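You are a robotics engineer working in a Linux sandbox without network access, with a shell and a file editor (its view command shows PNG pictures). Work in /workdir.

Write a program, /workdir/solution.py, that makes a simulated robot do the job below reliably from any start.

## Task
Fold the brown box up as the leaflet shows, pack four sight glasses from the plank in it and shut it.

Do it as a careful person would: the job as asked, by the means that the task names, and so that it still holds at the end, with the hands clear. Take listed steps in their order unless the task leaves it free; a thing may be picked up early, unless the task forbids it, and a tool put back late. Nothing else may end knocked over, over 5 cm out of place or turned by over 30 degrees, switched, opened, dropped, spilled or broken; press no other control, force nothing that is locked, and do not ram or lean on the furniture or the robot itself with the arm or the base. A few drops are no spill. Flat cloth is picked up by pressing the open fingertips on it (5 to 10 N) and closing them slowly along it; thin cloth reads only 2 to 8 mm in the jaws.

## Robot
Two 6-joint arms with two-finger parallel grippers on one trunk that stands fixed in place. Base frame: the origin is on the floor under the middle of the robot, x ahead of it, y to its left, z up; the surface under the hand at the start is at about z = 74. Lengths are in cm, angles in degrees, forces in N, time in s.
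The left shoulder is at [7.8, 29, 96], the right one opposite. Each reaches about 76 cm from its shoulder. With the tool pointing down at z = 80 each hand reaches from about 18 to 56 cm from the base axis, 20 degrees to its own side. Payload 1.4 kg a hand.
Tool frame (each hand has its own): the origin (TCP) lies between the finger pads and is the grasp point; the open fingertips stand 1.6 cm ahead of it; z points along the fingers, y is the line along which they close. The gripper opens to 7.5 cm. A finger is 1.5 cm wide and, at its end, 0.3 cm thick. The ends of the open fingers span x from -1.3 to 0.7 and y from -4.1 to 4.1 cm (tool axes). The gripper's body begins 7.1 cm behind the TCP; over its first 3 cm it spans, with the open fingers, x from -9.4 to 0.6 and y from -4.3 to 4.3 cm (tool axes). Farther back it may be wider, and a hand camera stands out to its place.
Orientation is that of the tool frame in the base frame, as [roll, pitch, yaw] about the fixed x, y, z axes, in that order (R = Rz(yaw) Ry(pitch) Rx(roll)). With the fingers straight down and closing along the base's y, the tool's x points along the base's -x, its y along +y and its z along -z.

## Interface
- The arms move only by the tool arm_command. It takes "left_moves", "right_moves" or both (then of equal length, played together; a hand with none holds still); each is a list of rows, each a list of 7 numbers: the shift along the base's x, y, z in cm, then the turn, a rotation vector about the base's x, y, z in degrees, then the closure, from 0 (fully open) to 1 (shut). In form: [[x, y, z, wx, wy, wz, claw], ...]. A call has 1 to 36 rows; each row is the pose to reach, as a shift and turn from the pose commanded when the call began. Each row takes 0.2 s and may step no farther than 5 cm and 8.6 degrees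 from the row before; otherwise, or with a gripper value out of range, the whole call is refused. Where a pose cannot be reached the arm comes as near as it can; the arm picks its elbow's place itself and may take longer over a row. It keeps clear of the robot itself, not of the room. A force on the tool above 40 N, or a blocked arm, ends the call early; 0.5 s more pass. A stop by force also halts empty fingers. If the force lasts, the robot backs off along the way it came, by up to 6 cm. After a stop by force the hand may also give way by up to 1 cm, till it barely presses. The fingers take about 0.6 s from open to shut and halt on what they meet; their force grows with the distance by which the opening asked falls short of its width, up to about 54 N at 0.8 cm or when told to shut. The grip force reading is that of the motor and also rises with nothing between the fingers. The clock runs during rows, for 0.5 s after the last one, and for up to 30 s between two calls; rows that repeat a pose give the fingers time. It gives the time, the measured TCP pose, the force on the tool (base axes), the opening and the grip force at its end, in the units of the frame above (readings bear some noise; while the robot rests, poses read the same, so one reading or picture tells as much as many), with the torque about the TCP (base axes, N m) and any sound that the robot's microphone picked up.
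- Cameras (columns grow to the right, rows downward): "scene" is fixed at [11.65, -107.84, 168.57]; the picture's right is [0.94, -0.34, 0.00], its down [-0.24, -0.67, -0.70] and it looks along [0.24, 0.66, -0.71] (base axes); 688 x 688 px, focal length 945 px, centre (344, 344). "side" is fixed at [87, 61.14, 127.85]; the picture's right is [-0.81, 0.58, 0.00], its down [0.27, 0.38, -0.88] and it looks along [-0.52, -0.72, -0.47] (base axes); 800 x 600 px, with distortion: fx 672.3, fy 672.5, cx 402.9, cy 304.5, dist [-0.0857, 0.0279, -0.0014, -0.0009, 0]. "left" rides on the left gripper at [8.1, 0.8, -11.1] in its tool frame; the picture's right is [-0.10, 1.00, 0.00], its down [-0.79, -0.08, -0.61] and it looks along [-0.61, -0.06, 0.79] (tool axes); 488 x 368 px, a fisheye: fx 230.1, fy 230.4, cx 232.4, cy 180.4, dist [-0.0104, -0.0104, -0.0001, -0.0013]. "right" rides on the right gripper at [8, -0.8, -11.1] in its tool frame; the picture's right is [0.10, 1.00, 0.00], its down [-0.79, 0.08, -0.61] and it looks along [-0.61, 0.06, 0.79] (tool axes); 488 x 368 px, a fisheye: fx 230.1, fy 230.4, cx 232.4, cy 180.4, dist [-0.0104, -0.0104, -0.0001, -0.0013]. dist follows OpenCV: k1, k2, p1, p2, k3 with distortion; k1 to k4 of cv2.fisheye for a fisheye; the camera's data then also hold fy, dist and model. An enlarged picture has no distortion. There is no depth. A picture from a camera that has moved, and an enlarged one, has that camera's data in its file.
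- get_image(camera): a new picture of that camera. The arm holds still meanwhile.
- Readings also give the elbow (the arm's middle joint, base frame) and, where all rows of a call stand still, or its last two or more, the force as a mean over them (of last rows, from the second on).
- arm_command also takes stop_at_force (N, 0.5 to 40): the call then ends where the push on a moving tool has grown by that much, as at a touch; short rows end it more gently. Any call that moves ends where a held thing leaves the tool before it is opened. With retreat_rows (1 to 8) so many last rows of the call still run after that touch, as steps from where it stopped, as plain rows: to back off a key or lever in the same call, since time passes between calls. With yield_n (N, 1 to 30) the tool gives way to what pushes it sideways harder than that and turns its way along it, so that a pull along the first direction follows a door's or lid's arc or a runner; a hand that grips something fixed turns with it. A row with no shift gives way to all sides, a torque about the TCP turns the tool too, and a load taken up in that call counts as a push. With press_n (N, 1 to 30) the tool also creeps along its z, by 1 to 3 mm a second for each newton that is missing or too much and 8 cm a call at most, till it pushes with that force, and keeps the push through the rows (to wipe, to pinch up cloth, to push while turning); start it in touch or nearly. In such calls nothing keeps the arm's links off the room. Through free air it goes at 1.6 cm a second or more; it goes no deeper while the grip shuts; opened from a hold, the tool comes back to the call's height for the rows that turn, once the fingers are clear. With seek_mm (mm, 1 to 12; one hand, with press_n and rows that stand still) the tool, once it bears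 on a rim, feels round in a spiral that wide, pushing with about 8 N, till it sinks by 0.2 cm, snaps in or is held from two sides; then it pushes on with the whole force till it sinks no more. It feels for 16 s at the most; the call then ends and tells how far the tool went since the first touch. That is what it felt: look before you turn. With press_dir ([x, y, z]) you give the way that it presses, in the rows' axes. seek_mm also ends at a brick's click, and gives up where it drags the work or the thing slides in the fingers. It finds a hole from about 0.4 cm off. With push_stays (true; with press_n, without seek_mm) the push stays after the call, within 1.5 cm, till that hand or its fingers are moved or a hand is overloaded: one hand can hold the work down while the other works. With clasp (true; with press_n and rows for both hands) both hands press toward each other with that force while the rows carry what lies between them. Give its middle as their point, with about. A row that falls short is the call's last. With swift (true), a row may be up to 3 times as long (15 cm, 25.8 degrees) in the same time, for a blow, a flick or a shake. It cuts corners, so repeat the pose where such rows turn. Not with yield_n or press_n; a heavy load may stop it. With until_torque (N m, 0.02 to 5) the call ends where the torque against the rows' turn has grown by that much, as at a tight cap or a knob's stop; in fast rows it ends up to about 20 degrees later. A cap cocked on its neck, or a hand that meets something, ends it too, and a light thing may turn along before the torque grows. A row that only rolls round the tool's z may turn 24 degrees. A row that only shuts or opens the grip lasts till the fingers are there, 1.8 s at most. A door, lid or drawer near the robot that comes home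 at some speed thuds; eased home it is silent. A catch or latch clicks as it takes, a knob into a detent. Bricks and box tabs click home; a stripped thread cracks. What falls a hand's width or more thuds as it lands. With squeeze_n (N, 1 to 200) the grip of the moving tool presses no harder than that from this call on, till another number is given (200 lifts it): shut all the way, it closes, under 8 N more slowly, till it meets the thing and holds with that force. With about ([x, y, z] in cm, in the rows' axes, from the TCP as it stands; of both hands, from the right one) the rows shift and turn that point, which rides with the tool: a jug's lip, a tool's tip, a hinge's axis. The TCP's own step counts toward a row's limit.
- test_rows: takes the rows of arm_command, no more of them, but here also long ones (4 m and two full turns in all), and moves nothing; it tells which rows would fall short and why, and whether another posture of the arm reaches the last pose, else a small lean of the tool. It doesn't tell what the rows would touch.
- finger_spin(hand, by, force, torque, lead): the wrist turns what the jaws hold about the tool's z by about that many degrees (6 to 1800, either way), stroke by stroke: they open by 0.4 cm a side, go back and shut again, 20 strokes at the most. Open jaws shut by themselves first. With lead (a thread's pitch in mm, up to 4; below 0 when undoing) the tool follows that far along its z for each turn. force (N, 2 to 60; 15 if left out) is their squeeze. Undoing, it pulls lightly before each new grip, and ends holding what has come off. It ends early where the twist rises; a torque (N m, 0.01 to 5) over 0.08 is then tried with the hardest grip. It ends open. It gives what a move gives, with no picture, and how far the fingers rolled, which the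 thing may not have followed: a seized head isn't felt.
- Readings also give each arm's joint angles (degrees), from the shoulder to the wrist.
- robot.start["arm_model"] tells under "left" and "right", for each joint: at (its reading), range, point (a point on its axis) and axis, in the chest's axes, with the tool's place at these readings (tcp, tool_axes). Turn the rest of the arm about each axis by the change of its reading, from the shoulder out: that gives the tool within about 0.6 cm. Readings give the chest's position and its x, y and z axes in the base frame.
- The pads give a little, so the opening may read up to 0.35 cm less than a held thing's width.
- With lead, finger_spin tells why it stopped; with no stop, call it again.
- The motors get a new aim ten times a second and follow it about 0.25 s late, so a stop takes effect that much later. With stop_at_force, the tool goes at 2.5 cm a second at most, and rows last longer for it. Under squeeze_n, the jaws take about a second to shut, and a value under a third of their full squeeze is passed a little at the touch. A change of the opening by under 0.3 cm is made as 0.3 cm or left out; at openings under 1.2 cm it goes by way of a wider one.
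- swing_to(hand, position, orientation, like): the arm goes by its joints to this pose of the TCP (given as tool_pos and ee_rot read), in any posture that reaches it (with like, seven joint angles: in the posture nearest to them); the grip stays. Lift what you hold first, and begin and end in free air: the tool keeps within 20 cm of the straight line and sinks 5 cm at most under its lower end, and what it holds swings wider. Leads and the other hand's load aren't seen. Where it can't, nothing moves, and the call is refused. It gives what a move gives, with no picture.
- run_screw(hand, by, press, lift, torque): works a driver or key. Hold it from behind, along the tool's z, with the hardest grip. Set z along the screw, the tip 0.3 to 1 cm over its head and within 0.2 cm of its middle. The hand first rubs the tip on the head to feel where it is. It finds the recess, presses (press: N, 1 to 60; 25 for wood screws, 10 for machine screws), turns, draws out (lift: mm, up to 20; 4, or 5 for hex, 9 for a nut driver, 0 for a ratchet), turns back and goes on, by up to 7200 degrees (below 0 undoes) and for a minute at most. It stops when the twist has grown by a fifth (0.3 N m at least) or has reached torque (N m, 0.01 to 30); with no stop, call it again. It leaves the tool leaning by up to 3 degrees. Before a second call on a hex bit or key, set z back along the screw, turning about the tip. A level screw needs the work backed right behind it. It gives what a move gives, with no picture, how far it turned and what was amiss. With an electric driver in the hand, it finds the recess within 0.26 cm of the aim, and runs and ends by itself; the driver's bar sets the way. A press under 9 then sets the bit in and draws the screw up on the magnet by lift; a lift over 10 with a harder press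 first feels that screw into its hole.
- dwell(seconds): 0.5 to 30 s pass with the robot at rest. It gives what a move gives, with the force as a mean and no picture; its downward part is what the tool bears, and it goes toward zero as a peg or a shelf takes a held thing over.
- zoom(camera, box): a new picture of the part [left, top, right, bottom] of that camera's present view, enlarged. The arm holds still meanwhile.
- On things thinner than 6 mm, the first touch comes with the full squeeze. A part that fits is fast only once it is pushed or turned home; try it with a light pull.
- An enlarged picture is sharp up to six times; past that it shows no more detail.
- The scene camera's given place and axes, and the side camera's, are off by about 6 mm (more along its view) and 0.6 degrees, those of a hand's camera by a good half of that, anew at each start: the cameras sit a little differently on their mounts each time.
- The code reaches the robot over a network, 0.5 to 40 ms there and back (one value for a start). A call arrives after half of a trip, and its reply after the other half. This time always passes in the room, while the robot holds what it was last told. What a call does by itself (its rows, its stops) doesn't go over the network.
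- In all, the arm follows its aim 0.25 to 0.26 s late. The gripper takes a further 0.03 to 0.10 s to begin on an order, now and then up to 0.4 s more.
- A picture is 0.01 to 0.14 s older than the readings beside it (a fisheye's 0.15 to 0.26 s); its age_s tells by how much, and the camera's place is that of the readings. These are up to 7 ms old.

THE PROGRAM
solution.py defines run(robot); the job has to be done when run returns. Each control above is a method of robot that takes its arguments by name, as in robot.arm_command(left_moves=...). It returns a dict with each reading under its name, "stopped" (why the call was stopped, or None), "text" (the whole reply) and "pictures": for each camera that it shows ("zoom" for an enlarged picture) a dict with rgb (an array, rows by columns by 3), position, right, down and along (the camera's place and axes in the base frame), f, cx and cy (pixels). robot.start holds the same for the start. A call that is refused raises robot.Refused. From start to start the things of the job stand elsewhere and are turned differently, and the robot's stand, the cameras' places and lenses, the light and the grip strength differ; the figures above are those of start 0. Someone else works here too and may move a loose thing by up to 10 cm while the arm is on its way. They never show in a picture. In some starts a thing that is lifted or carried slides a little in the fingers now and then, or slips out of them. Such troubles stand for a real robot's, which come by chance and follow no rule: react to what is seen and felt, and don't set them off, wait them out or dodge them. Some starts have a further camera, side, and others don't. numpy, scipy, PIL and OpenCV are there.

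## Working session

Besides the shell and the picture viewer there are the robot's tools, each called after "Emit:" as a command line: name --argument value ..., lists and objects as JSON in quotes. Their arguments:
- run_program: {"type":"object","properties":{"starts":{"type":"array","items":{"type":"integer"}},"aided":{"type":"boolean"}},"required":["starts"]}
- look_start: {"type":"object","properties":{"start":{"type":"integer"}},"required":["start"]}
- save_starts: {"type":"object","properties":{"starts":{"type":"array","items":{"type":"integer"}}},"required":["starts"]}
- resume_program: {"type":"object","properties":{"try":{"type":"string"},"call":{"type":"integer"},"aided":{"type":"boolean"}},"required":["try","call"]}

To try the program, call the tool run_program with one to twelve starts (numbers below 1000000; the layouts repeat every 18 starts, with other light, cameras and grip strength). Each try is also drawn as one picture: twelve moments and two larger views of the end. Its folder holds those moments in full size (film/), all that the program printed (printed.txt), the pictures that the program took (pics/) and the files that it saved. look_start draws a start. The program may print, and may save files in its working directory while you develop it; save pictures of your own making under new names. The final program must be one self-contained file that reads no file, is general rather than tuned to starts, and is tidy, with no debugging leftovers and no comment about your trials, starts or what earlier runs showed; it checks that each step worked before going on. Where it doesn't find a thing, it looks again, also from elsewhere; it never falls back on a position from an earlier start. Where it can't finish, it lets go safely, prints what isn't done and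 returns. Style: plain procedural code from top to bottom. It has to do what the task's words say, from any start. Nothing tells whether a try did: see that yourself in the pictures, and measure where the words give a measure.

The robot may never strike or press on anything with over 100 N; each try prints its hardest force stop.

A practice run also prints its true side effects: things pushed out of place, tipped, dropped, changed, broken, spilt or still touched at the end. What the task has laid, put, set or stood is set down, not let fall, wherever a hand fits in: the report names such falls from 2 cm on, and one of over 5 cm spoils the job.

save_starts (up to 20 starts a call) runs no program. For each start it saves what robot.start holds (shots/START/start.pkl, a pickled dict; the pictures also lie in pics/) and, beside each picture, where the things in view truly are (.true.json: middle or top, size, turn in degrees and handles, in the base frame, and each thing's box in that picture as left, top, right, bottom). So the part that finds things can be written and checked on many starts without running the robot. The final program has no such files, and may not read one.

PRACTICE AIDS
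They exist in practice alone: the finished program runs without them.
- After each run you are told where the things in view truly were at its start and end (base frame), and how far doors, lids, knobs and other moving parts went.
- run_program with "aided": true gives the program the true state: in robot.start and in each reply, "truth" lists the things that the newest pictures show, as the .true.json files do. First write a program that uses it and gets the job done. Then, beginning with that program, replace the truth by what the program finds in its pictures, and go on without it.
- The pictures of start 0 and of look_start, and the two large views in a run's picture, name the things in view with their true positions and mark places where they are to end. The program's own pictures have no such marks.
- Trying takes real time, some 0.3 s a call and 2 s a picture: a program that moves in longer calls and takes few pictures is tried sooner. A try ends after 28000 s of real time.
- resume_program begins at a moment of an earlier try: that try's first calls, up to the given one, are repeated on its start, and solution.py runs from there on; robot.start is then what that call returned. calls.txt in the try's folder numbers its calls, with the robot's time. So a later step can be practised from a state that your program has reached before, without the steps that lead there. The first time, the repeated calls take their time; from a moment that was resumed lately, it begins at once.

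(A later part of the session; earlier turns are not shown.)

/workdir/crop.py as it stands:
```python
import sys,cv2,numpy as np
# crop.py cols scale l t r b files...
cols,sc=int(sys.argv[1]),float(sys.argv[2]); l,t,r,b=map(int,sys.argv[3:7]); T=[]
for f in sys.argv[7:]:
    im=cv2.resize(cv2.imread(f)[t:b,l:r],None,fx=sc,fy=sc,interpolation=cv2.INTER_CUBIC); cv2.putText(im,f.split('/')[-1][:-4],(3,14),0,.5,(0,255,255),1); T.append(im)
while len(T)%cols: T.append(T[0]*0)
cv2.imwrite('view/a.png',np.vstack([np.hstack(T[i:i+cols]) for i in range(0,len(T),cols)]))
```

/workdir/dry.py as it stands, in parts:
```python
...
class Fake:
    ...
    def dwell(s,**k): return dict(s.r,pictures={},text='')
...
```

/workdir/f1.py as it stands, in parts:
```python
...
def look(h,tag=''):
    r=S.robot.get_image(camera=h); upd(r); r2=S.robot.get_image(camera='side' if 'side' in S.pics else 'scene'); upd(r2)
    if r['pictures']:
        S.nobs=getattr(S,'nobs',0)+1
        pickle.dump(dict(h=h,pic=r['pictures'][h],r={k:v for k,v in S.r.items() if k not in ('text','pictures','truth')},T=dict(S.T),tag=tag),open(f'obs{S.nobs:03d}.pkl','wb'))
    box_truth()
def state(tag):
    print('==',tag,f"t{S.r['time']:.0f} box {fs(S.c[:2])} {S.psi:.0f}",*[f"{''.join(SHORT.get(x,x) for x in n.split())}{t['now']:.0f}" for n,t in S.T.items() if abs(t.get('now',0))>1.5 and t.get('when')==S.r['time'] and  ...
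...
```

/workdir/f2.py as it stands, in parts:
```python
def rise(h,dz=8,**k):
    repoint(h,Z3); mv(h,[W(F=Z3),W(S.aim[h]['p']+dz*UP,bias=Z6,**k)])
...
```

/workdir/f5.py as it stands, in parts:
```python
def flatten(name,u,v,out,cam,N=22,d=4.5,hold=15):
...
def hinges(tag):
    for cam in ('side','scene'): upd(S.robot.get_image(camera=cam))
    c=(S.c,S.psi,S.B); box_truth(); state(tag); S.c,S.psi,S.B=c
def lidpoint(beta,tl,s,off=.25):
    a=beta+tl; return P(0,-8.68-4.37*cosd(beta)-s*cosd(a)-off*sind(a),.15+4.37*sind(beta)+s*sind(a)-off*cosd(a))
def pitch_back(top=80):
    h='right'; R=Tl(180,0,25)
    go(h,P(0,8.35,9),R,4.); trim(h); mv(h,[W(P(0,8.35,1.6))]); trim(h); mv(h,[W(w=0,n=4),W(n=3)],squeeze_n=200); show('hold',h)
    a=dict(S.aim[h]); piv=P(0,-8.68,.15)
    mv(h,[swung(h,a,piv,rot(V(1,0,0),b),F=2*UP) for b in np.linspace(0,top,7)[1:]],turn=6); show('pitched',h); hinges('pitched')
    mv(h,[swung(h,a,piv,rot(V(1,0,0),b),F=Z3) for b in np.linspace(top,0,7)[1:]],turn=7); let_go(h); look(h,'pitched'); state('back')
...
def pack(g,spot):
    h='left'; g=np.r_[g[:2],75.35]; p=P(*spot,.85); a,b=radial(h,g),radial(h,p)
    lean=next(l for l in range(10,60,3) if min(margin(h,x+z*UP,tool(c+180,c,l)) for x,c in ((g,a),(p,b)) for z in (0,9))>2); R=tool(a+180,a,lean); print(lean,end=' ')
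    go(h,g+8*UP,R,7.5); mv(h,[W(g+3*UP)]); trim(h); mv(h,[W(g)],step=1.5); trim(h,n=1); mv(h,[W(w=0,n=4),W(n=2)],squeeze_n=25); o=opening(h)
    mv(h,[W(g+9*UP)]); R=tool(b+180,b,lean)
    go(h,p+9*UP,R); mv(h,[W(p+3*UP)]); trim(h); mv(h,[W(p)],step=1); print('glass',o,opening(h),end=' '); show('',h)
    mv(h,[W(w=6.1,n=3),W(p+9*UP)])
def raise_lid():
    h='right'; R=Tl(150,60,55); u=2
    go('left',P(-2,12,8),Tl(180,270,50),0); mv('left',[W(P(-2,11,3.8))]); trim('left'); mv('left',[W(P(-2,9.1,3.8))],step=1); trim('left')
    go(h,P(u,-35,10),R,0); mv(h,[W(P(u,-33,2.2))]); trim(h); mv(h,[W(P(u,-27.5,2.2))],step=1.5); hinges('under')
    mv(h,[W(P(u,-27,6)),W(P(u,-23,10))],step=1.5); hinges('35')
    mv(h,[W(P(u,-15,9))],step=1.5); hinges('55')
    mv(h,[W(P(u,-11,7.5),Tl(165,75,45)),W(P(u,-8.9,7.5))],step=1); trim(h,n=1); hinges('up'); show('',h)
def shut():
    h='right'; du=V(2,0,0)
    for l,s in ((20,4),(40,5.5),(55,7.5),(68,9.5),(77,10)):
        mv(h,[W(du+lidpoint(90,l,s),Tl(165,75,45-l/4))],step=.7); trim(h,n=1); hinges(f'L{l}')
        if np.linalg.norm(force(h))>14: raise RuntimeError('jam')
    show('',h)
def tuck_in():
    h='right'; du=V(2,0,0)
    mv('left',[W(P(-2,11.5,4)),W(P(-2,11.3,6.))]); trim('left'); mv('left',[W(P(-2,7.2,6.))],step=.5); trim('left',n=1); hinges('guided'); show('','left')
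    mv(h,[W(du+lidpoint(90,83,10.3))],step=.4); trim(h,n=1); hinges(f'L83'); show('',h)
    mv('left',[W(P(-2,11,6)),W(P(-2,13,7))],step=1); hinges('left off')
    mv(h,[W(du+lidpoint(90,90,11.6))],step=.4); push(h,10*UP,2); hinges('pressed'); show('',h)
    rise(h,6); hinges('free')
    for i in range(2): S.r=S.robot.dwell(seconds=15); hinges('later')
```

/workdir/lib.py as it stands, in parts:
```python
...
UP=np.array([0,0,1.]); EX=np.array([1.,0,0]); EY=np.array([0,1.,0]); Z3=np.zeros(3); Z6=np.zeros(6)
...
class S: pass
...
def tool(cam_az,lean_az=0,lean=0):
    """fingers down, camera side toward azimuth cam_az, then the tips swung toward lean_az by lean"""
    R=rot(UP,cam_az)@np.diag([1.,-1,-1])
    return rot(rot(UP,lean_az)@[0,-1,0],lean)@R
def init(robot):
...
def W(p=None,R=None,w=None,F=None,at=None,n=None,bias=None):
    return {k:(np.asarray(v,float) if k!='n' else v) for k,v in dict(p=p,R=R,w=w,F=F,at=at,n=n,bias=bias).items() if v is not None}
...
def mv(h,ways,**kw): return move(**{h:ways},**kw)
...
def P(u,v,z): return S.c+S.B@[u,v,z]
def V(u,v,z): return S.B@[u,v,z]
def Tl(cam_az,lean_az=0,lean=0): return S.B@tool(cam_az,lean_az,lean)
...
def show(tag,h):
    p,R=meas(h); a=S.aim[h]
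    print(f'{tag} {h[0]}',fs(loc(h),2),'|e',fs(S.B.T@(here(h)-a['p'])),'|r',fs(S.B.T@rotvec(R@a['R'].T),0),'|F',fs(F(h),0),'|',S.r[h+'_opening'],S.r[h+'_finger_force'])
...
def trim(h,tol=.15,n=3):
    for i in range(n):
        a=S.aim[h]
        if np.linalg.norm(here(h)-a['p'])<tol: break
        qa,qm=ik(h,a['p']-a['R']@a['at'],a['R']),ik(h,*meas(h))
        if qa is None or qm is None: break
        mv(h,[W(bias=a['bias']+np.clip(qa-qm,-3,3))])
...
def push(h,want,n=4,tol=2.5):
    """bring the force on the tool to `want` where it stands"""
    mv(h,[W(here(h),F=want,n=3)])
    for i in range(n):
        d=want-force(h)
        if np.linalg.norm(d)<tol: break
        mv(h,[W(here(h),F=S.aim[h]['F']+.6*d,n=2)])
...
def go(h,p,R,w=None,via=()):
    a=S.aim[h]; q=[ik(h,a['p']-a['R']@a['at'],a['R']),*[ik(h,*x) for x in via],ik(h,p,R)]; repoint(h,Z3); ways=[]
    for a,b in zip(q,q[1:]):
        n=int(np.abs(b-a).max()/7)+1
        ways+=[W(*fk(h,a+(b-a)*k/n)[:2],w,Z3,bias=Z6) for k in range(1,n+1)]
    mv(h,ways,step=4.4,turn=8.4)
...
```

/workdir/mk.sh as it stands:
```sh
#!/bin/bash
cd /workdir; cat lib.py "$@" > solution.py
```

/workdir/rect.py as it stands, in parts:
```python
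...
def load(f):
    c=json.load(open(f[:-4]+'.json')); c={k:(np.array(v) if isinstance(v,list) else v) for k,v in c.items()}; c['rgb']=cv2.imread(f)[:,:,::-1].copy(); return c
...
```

View /workdir/view/a.png

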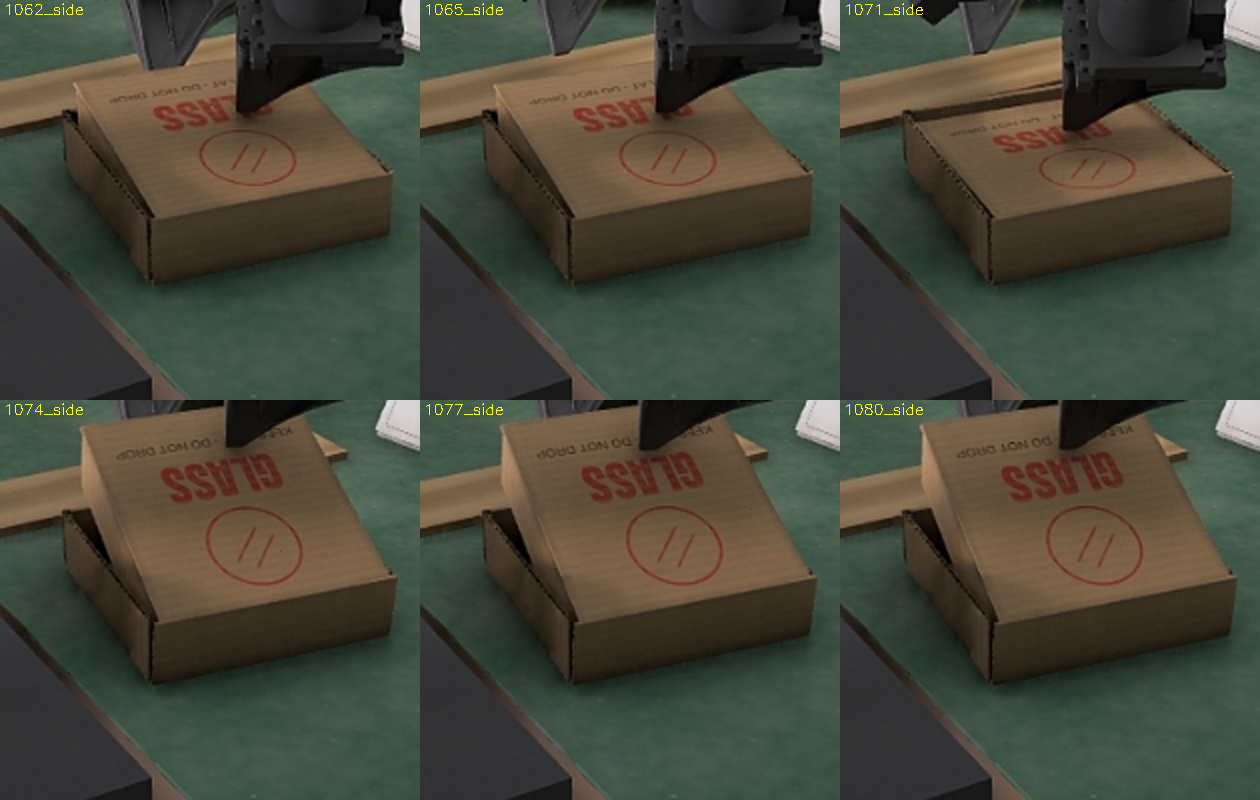

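```bash
cd /workdir; cat > e1.py <<'E'
def run(robot):
    init(robot); look('left'); S.quiet=S.quiet[:7]; h='right'; S.aim['left']['w']=0.; S.aim['right']['w']=0.
    mv(h,[W(P(0,5,5.5))]); mv(h,[W(P(0,6.3,4.4))]); push(h,20*UP); hinges('front pressed'); show('',h)
    for i in range(2): S.r=S.robot.dwell(seconds=30); hinges('held')
    for z in (5,6,8,11): mv(h,[W(P(0,6.3-(z-4.5)*.7,z),F=Z3)]); hinges(f'z{z}')
    mv(h,[W(P(0,-5,20)),W(P(0,-18,22))]); hinges('free')
    for i in range(2): S.r=S.robot.dwell(seconds=20); hinges('later')
E
./mk.sh f1.py f2.py f3.py f4.py f5.py e1.py
```

```text
(no output)
```

Emit:
resume_program --try "074_start15" --call 997 --aided true

```text
start 15: the program ran to its end; ended at 1112 s after 39 calls; force stops 0; side effects: none; picture: runs/075_start15/film.png
truly, at the start (base frame, cm): brown box middle [43.7, -16.9, 74.1], turned -174.0 degrees; sight glass middle [48.5, 8.7, 75.8], turned 80.0 degrees; brown box inside top [43.7, -17.1, 74.3], turned -174.0 degrees; sight glass middle [32.5, 8.7, 75.8], turned 0.0 degrees; sight glass middle [56.5, 8.7, 75.8], turned 120.0 degrees; sight glass middle [40.5, 8.7, 75.8], turned 40.0 degrees; plank middle [44.5, 8.7, 74.4], turned -90.0 degrees; brown box right side middle [33.4, -18.0, 74.1], turned to 0.0 degrees (shut 90.0, open 0.0); brown box right front ear middle [32.3, -7.0, 74.1], turned to -0.0 degrees (shut 90.0, open 0.0); brown box inner wall middle [42.1, -1.3, 74.1], turned to 0.0 degrees (shut 90.0, open 0.0); brown box wall top middle [42.3, -3.7, 74.1], turned to -0.0 degrees (shut 90.0, open 0.0); brown box front wall middle [42.6, -6.2, 74.1], turned to -0.0 degrees (shut 90.0, open 0.0); brown box right back ear middle [34.5, -28.7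, 74.1], turned to 0.0 degrees (shut 90.0, open 0.0); brown box back wall middle [44.8, -27.7, 74.1], turned to -0.0 degrees (shut 90.0, open 0.0); brown box left front ear middle [52.8, -4.9, 74.1], turned to -0.0 degrees (shut 90.0, open 0.0); duster middle [64.8, 21.9, 76.0], its own corners [[53.0, 22.4, 74.1], [65.1, 27.8, 74.1], [76.0, 13.9, 76.5], [72.8, 23.3, 75.8]], 21% lying open
truly, at the end (base frame, cm): brown box middle [37.3, -11.3, 74.1], turned 173.0 degrees; sight glass middle [34.6, -7.3, 75.3], turned 91.0 degrees; brown box wall top middle [38.3, -3.0, 78.5], turned to 77.3 degrees (shut 90.0, open 0.0); brown box front wall middle [38.4, -2.7, 76.3], turned to 89.5 degrees (shut 90.0, open 0.0); brown box inner wall middle [38.3, -3.4, 76.5], turned to 101.5 degrees (shut 90.0, open 0.0); brown box right front ear middle [32.9, -2.3, 76.3], turned to 89.5 degrees (shut 90.0, open 0.0); plank middle [44.5, 8.7, 74.4], turned -90.0 degrees; brown box right side middle [29.2, -10.3, 76.3], turned to 89.3 degrees (shut 90.0, open 0.0); brown box left side middle [45.4, -12.3, 76.3], turned to 89.3 degrees (shut 90.0, open 0.0); brown box lid middle [36.2, -19.6, 85.2], turned to 57.2 degrees (shut 90.0, open 0.0); brown box lid flap middle [36.8, -15.2, 92.3], turned to 89.7 degrees (shut 90.0, open 0.0); brown box right lid wing middle [28.8, -17.0, 84.9], turned to 89.1 degrees (shut 90.0, open 0.0); brown box left lid wing middle [43.7, -18.9, 85.0], turned to 103.2 degrees (shut 90.0, open 0.0); brown box right back ear middle [30.5, -19.0, 76.3], turned to 86.5 degrees (shut 90.0, open 0.0); brown box back wall middle [36.0, -21.2, 75.9], turned to 53.3 degrees (shut 90.0, open 0.0); duster middle [64.8, 21.9, 76.0], its own corners [[53.0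, 22.4, 74.1], [65.1, 27.8, 74.1], [76.0, 13.9, 76.5], [72.8, 23.3, 75.8]], 21% lying open
truly, parts that move: brown box right side turns from 90 (shut) to 0 (open) degrees: 0 at the start, 0 to 89.4 on the way, 89.3 at the end; brown box right front ear turns from 90 (shut) to 0 (open) degrees: -0 at the start, -0 to 90 on the way, 89.5 at the end; brown box inner wall turns from 90 (shut) to 0 (open) degrees: 0 at the start, 0 to 102.4 on the way, 101.5 at the end; brown box wall top turns from 90 (shut) to 0 (open) degrees: -0 at the start, -0 to 79.4 on the way, 77.3 at the end; brown box front wall turns from 90 (shut) to 0 (open) degrees: -0 at the start, -0 to 90.6 on the way, 89.5 at the end; brown box right back ear turns from 90 (shut) to 0 (open) degrees: 0 at the start, 0 to 90.1 on the way, 86.5 at the end; brown box back wall turns from 90 (shut) to 0 (open) degrees: -0 at the start, -0.1 to 90.7 on the way, 53.3 at the end; brown box left front ear turns from 90 (shut) to 0 (open) degrees: -0 at the start, -0 to 90 on the way, 89.5 at the end
== front pressed t1004 box 37.3 -11.3 -7 L92 FLw103 Lt89 NLw89 bW91 FbE90
 r -0.78 4.07 3.37 |e 0.1 0.1 0.2 |r 1 1 -1 |F 1 -0 25 | 0.0 34.0
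== held t1034 box 37.3 -11.3 -7 L92 FLw103 Lt89 NLw89 bW91 FbE90
== held t1065 box 37.3 -11.3 -7 L92 FLw103 Lt89 NLw89 bW91 FbE90
== z5 t1066 box 37.3 -11.3 -7 L92 FLw103 Lt89 NLw89 bW91 FbE90
== z6 t1067 box 37.3 -11.3 -7 L92 FLw103 Lt88 NLw89 bW89 FbE89 NbE89
== z8 t1067 box 37.3 -11.3 -7 L84 FLw103 Lt90 NLw89 bW86 FbE89 NbE89
== z11 t1068 box 37.3 -11.3 -7 L69 FLw103 Lt90 NLw89 bW83 FbE89 NbE89
== free t1071 box 37.3 -11.3 -7 L57 FLw103 Lt90 NLw89 bW53 FbE86 NbE86
== later t1091 box 37.3 -11.3 -7 L57 FLw103 Lt90 NLw89 bW53 FbE86 NbE86
== later t1112 box 37.3 -11.3 -7 L57 FLw103 Lt90 NLw89 bW53 FbE86 NbE86
```

```bash
cd /workdir
python3 - <<'E'
s=open('f5.py').read()
s=s[:s.index('def tuck_in')]+'''def tuck_in():
    h='right'; du=V(2,0,0)
    mv('left',[W(P(-2,12,4)),W(P(-2,11.8,6.2))]); trim('left'); mv('left',[W(P(-2,9,6.2))],step=.5); hinges('half'); mv('left',[W(P(-2,7.2,6.2))],step=.5); trim('left',n=1); hinges('guided'); show('','left')
    mv(h,[W(du+lidpoint(90,85,10.3))],step=.4); trim(h,n=1); hinges(f'L83'); show('',h)
    mv('left',[W(P(-2,11,6)),W(P(-2,13,7))],step=1); hinges('left off')
    mv(h,[W(du+lidpoint(90,90,11.6))],step=.4); push(h,12*UP,2); hinges('pressed'); show('',h)
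    S.r=S.robot.dwell(seconds=20); rise(h,12); hinges('free')
    for i in range(4): S.r=S.robot.dwell(seconds=20); hinges('later')
'''
s=s.replace("(68,9.5),(77,10))","(68,9.5),(76,10))")
open('f5.py','w').write(s)
E
cat > e1.py <<'E'
def run(robot):
    init(robot); look('right'); S.quiet=S.quiet[:7]
    flatten('right lid wing',-7.78,-22,180,270,hold=2); flatten('left lid wing',7.78,-22,0,270,hold=1)
    pitch_back(); go('right',P(6,-2,22),Tl(270,90,15)); go('right',np.array([33,-50,94.]),tool(180))
    for x,spot in ((32.5,(3.3,-3.4)),(40.5,(-3.3,-3.4)),(48.5,(3.3,3.1)),(56.5,(-3.3,3.1))): pack(np.array([x,8.7]),spot)
    look('left'); state('packed')
    raise_lid(); shut(); tuck_in()
E
./mk.sh f1.py f2.py f3.py f4.py f5.py e1.py; python3 dry.py 070
```

```text
070
```

Emit:
resume_program --try "068_start15" --call 775 --aided true

```text
start 15: the program ran to its end; ended at 1068 s after 221 calls; force stops 0; side effects: none; picture: runs/076_start15/film.png
truly, at the start (base frame, cm): brown box middle [43.7, -16.9, 74.1], turned -174.0 degrees; sight glass middle [48.5, 8.7, 75.8], turned 80.0 degrees; brown box inside top [43.7, -17.1, 74.3], turned -174.0 degrees; sight glass middle [32.5, 8.7, 75.8], turned 0.0 degrees; sight glass middle [56.5, 8.7, 75.8], turned 120.0 degrees; sight glass middle [40.5, 8.7, 75.8], turned 40.0 degrees; plank middle [44.5, 8.7, 74.4], turned -90.0 degrees; brown box right side middle [33.4, -18.0, 74.1], turned to 0.0 degrees (shut 90.0, open 0.0); brown box right front ear middle [32.3, -7.0, 74.1], turned to -0.0 degrees (shut 90.0, open 0.0); brown box inner wall middle [42.1, -1.3, 74.1], turned to 0.0 degrees (shut 90.0, open 0.0); brown box wall top middle [42.3, -3.7, 74.1], turned to -0.0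 degrees (shut 90.0, open 0.0); brown box front wall middle [42.6, -6.2, 74.1], turned to -0.0 degrees (shut 90.0, open 0.0); brown box right back ear middle [34.5, -28.7, 74.1], turned to 0.0 degrees (shut 90.0, open 0.0); brown box back wall middle [44.8, -27.7, 74.1], turned to -0.0 degrees (shut 90.0, open 0.0); brown box left front ear middle [52.8, -4.9, 74.1], turned to -0.0 degrees (shut 90.0, open 0.0); duster middle [64.8, 21.9, 76.0], its own corners [[53.0, 22.4, 74.1], [65.1, 27.8, 74.1], [76.0, 13.9, 76.5], [72.8, 23.3, 75.8]], 21% lying open
truly, at the end (base frame, cm): brown box middle [38.4, -10.7, 74.1], turned 172.0 degrees; sight glass middle [41.0, -14.0, 75.3], turned -13.0 degrees; brown box inside top [38.3, -10.9, 74.3], turned 172.0 degrees; sight glass middle [34.7, -13.3, 75.3], turned 16.0 degrees; sight glass middle [42.2, -7.7, 75.3], turned 60.0 degrees; sight glass middle [35.5, -6.4, 75.3], turned 92.0 degrees; brown box wall top middle [39.5, -2.5, 78.5], turned to 75.9 degrees (shut 90.0, open 0.0); brown box front wall middle [39.6, -2.1, 76.3], turned to 89.5 degrees (shut 90.0, open 0.0); brown box inner wall middle [39.5, -2.8, 76.5], turned to 102.8 degrees (shut 90.0, open 0.0); brown box lid flap middle [39.4, -3.3, 76.5], turned to 85.8 degrees (shut 90.0, open 0.0); brown box right front ear middle [34.1, -1.7, 76.3], turned to 89.6 degrees (shut 90.0, open 0.0); plank middle [44.5, 8.7, 74.4], turned -90.0 degrees; brown box lid middle [38.3, -11.4, 78.3], turned to 93.8 degrees (shut 90.0, open 0.0); brown box right lid wing middle [30.9, -10.1, 76.7], turned to 96.9 degrees (shut 90.0, open 0.0); brown box right side middle [30.3, -9.6, 76.3], turned to 89.5 degrees (shut 90.0, open 0.0); brown box left lid wing middle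 [45.7, -12.2, 76.7], turned to 96.6 degrees (shut 90.0, open 0.0)
truly, parts that move: brown box right side turns from 90 (shut) to 0 (open) degrees: 0 at the start, 0 to 89.5 on the way, 89.5 at the end; brown box right front ear turns from 90 (shut) to 0 (open) degrees: -0 at the start, -0 to 90 on the way, 89.6 at the end; brown box inner wall turns from 90 (shut) to 0 (open) degrees: 0 at the start, 0 to 103.7 on the way, 102.8 at the end; brown box wall top turns from 90 (shut) to 0 (open) degrees: -0 at the start, -0 to 79.2 on the way, 75.9 at the end; brown box front wall turns from 90 (shut) to 0 (open) degrees: -0 at the start, -0 to 90.6 on the way, 89.5 at the end; brown box right back ear turns from 90 (shut) to 0 (open) degrees: 0 at the start, 0 to 90.1 on the way, 90.1 at the end; brown box back wall turns from 90 (shut) to 0 (open) degrees: -0 at the start, -0.2 to 90.8 on the way, 90.7 at the end; brown box left front ear turns from 90 (shut) to 0 (open) degrees: -0 at the start, -0 to 89.7 on the way, 89.7 at the end
FbE80 NLw172 NbE85
 96:5.16/0/26 132:3.1/0/20 172:2.03/1/18
 r -3.40 -21.84 0.01 |e -0.1 0.1 0.1 |r 0 0 1 |F 0 -0 18 | 2.03 1.1
== flattened t785 box 38.0 -12.9 -9 FLw87 Lt54 FbE80 NLw97 NbE85
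== held t804 box 37.7 -12.8 -9 FLw172 Lt54 FbE80 NLw97 NbE85
 106:5.26/0/15 141:3.13/0/16 172:2.02/0/26
 r 2.12 -22.03 -0.33 |e -0.9 0.0 -0.3 |r 0 2 -1 |F -1 2 25 | 2.02 0.2
== flattened t807 box 37.7 -12.8 -9 FLw97 Lt54 FbE80 NLw97 NbE85
hold r 0.02 8.27 1.57 |e 0.0 -0.1 -0.0 |r -0 -0 0 |F -2 -1 0 | 0.86 48.1
pitched r 1.24 -7.72 16.63 |e 1.2 -0.6 -0.5 |r -1 -3 -1 |F -1 -2 6 | 0.91 50.5
== pitched t822 box 37.6 -21.0 -11 FbE88 bW77 NbE88 tilt 77
== back t827 box 37.4 -12.4 -11 FbE81 bW25 NbE86
25 glass 5.16 5.16  l 3.22 -3.30 1.20 |e -0.1 0.1 0.3 |r 0 0 0 |F -2 2 0 | 5.16 25.6
16 glass 5.15 5.15  l -3.27 -3.52 1.43 |e 0.0 -0.1 0.6 |r -1 -0 -0 |F -2 2 1 | 5.15 25.6
16 glass 5.16 5.16  l 3.09 3.13 1.10 |e -0.2 0.0 0.2 |r 0 1 -0 |F -2 1 -1 | 5.16 25.3
19 glass 5.14 5.14  l -3.36 3.18 1.17 |e -0.1 0.1 0.3 |r 0 0 0 |F -0 -0 0 | 5.14 25.5
== packed t915 box 37.4 -12.4 -11 Lt54 FbE81 NbE86
== under t932 box 37.4 -12.4 -11 FLw97 Lt54 NLw97
== 35 t934 box 37.4 -12.4 -11 FLw97 L2 Lt54 NLw97
== 55 t936 box 37.5 -12.0 -11 FLw97 L5 Lt55 bW56 NLw97
== up t939 box 37.5 -12.0 -11 FLw97 L5 FbE89 bW87 NLw97 NbE89
 r 2.62 -8.71 7.75 |e 0.6 0.2 0.2 |r 1 -1 -1 |F -2 -0 1 | 0.0 35.4
== L20 t941 box 37.6 -11.9 -11 FLw97 L11 FbE90 bW91 NLw97 NbE90
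== L40 t943 box 37.7 -11.8 -10 FLw97 L32 FbE90 bW91 NLw97 NbE90
== L55 t945 box 37.8 -11.8 -9 FLw97 L51 Lt54 FbE90 bW91 NLw97
== L68 t947 box 37.8 -11.8 -8 FLw97 L64 Lt54 bW91 NLw97
== L76 t949 box 37.8 -11.8 -8 FLw97 L73 Lt54 bW91 NLw97
 r 1.93 1.07 7.28 |e -0.1 0.1 0.1 |r 0 1 -1 |F -2 -2 2 | 0.0 35.9
== half t952 box 37.8 -11.8 -8 FLw97 L73 Lt58 bW90 NLw97
== guided t955 box 37.9 -11.8 -8 FLw97 L72 Lt94 bW90 NLw97
 l -2.49 7.68 5.44 |e -0.5 0.5 -0.8 |r 2 1 0 |F -5 5 -4 | 0.0 41.0
== L83 t957 box 38.4 -10.3 -9 FLw97 L83 Lt135 NLw97
 r 2.32 2.25 6.11 |e 0.3 0.7 0.4 |r 2 -0 -1 |F -1 -2 14 | 0.0 36.1
== left off t959 box 38.4 -10.8 -8 FLw97 L88 Lt89 FbE89 bW87
== pressed t964 box 38.4 -10.7 -8 FLw97 L92 Lt89 FbE95 bW91
 r 2.13 1.75 3.98 |e -0.1 -0.0 0.1 |r 0 0 -0 |F 0 -1 18 | 0.0 35.8
== free t986 box 38.4 -10.7 -8 FLw97 L94 Lt86 NLw97
== later t1006 box 38.4 -10.7 -8 FLw97 L94 Lt86 NLw97
== later t1027 box 38.4 -10.7 -8 FLw97 L94 Lt86 NLw97
== later t1047 box 38.4 -10.7 -8 FLw97 L94 Lt86 NLw97
== later t1068 box 38.4 -10.7 -8 FLw97 L94 Lt86 NLw97
```

```bash
cd /workdir
ls runs/*/obs*.pkl | cut -d/ -f2 | uniq -c | tr '\n' ' '; cat rect.py | head -40; python3 crop.py 2 1.5 200 180 600 520 runs/076_start15/film/11*.png runs/076_start15/film/06*.png
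```

```text
      9 045_start15      19 047_start15      15 047_start3      15 048_start15       2 049_start15       6 050_start15       4 052_start15       1 053_start15       1 054_start15       4 055_start15       1 056_start15       1 057_start15       5 058_start15       1 059_start15       3 064_start15       2 065_start15       2 066_start15       5 067_start15       3 068_start15       1 069_start15       3 070_start15       3 071_start15       1 072_start15       2 073_start15       4 074_start15       1 075_start15       5 076_start15 import cv2,json,numpy as np
def load(f):
    c=json.load(open(f[:-4]+'.json')); c={k:(np.array(v) if isinstance(v,list) else v) for k,v in c.items()}; c['rgb']=cv2.imread(f)[:,:,::-1].copy(); return c
def project(c,X):
    d=np.asarray(X,float)-c['position']; x,y,z=d@c['right'],d@c['down'],d@c['along']
    if c.get('model')=='fisheye':
        r=np.hypot(x,y)+1e-9; t=np.arctan2(r,z); k=c['dist']; s=t*(1+k[0]*t**2+k[1]*t**4+k[2]*t**6+k[3]*t**8)/r
        a,b=x*s,y*s
    else:
        a,b=x/z,y/z
        if 'dist' in c:
            k1,k2,p1,p2,k3=c['dist']; r2=a*a+b*b; g=1+k1*r2+k2*r2**2+k3*r2**3
            a,b=a*g+2*p1*a*b+p2*(r2+2*a*a),b*g+p1*(r2+2*b*b)+2*p2*a*b
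    return np.stack([c['cx']+c['f']*a,c['cy']+c.get('fy',c['f'])*b],-1)
def rectify(c,ctr,psi,ur,vr,z,s):
    u,v=np.meshgrid(np.arange(ur[0],ur[1],1/s),np.arange(vr[1],vr[0],-1/s))
    cs,sn=np.cos(np.radians(psi)),np.sin(np.radians(psi))
    X=np.stack([ctr[0]+cs*u-sn*v,ctr[1]+sn*u+cs*v,u*0+z],-1)
    p=project(c,X).astype(np.float32)
    return cv2.remap(c['rgb'],p[...,0]-.5,p[...,1]-.5,cv2.INTER_CUBIC)
```

View /workdir/view/a.png

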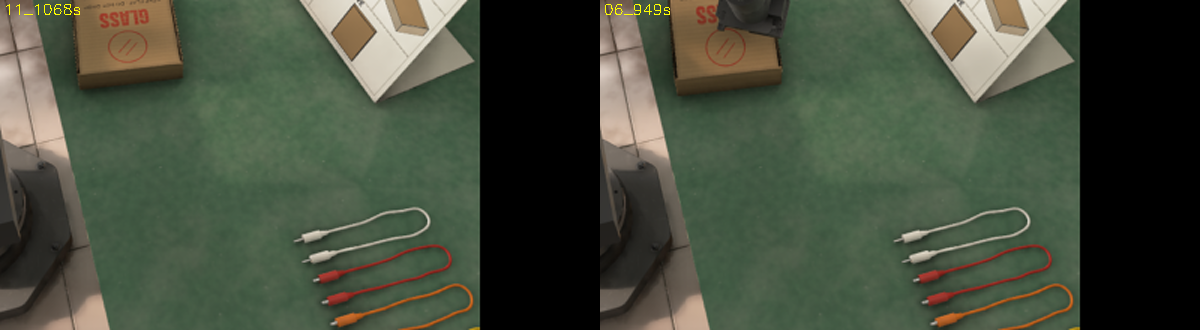

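```bash
cd /workdir; cat > t.py <<'E'
import pickle,cv2,numpy as np,glob
fs=['048_start15/obs001','048_start15/obs003','048_start15/obs005','047_start3/obs002','052_start15/obs002','052_start15/obs004','054_start15/obs001','067_start15/obs001','067_start15/obs003','076_start15/obs002','076_start15/obs004','076_start15/obs005']
T=[]
for f in fs:
    o=pickle.load(open(f'runs/{f}.pkl','rb')); im=o['pic']['rgb'][:,:,::-1].copy(); im=cv2.resize(im,None,fx=.8,fy=.8,interpolation=cv2.INTER_AREA); cv2.putText(im,f+' '+o['h'],(5,15),0,.45,(0,255,255),1); T.append(im)
print({k:v for k,v in o['pic'].items() if k!='rgb'})
cv2.imwrite('view/a.png',np.vstack([np.hstack(T[i:i+4]) for i in range(0,12,4)]))
E
python3 t.py
```

```text
{'position': array([28.8 ,  1.19, 92.64]), 'right': array([0.8531, 0.5204, 0.0356]), 'down': array([ 0.2477, -0.4642,  0.8504]), 'along': array([ 0.4591, -0.7167, -0.5249]), 'f': 230.1, 'cx': 232.4, 'cy': 180.4, 'fy': 230.4, 'dist': array([-0.0104, -0.0104, -0.0001, -0.0013]), 'model': 'fisheye', 'age_s': 0.174}
```

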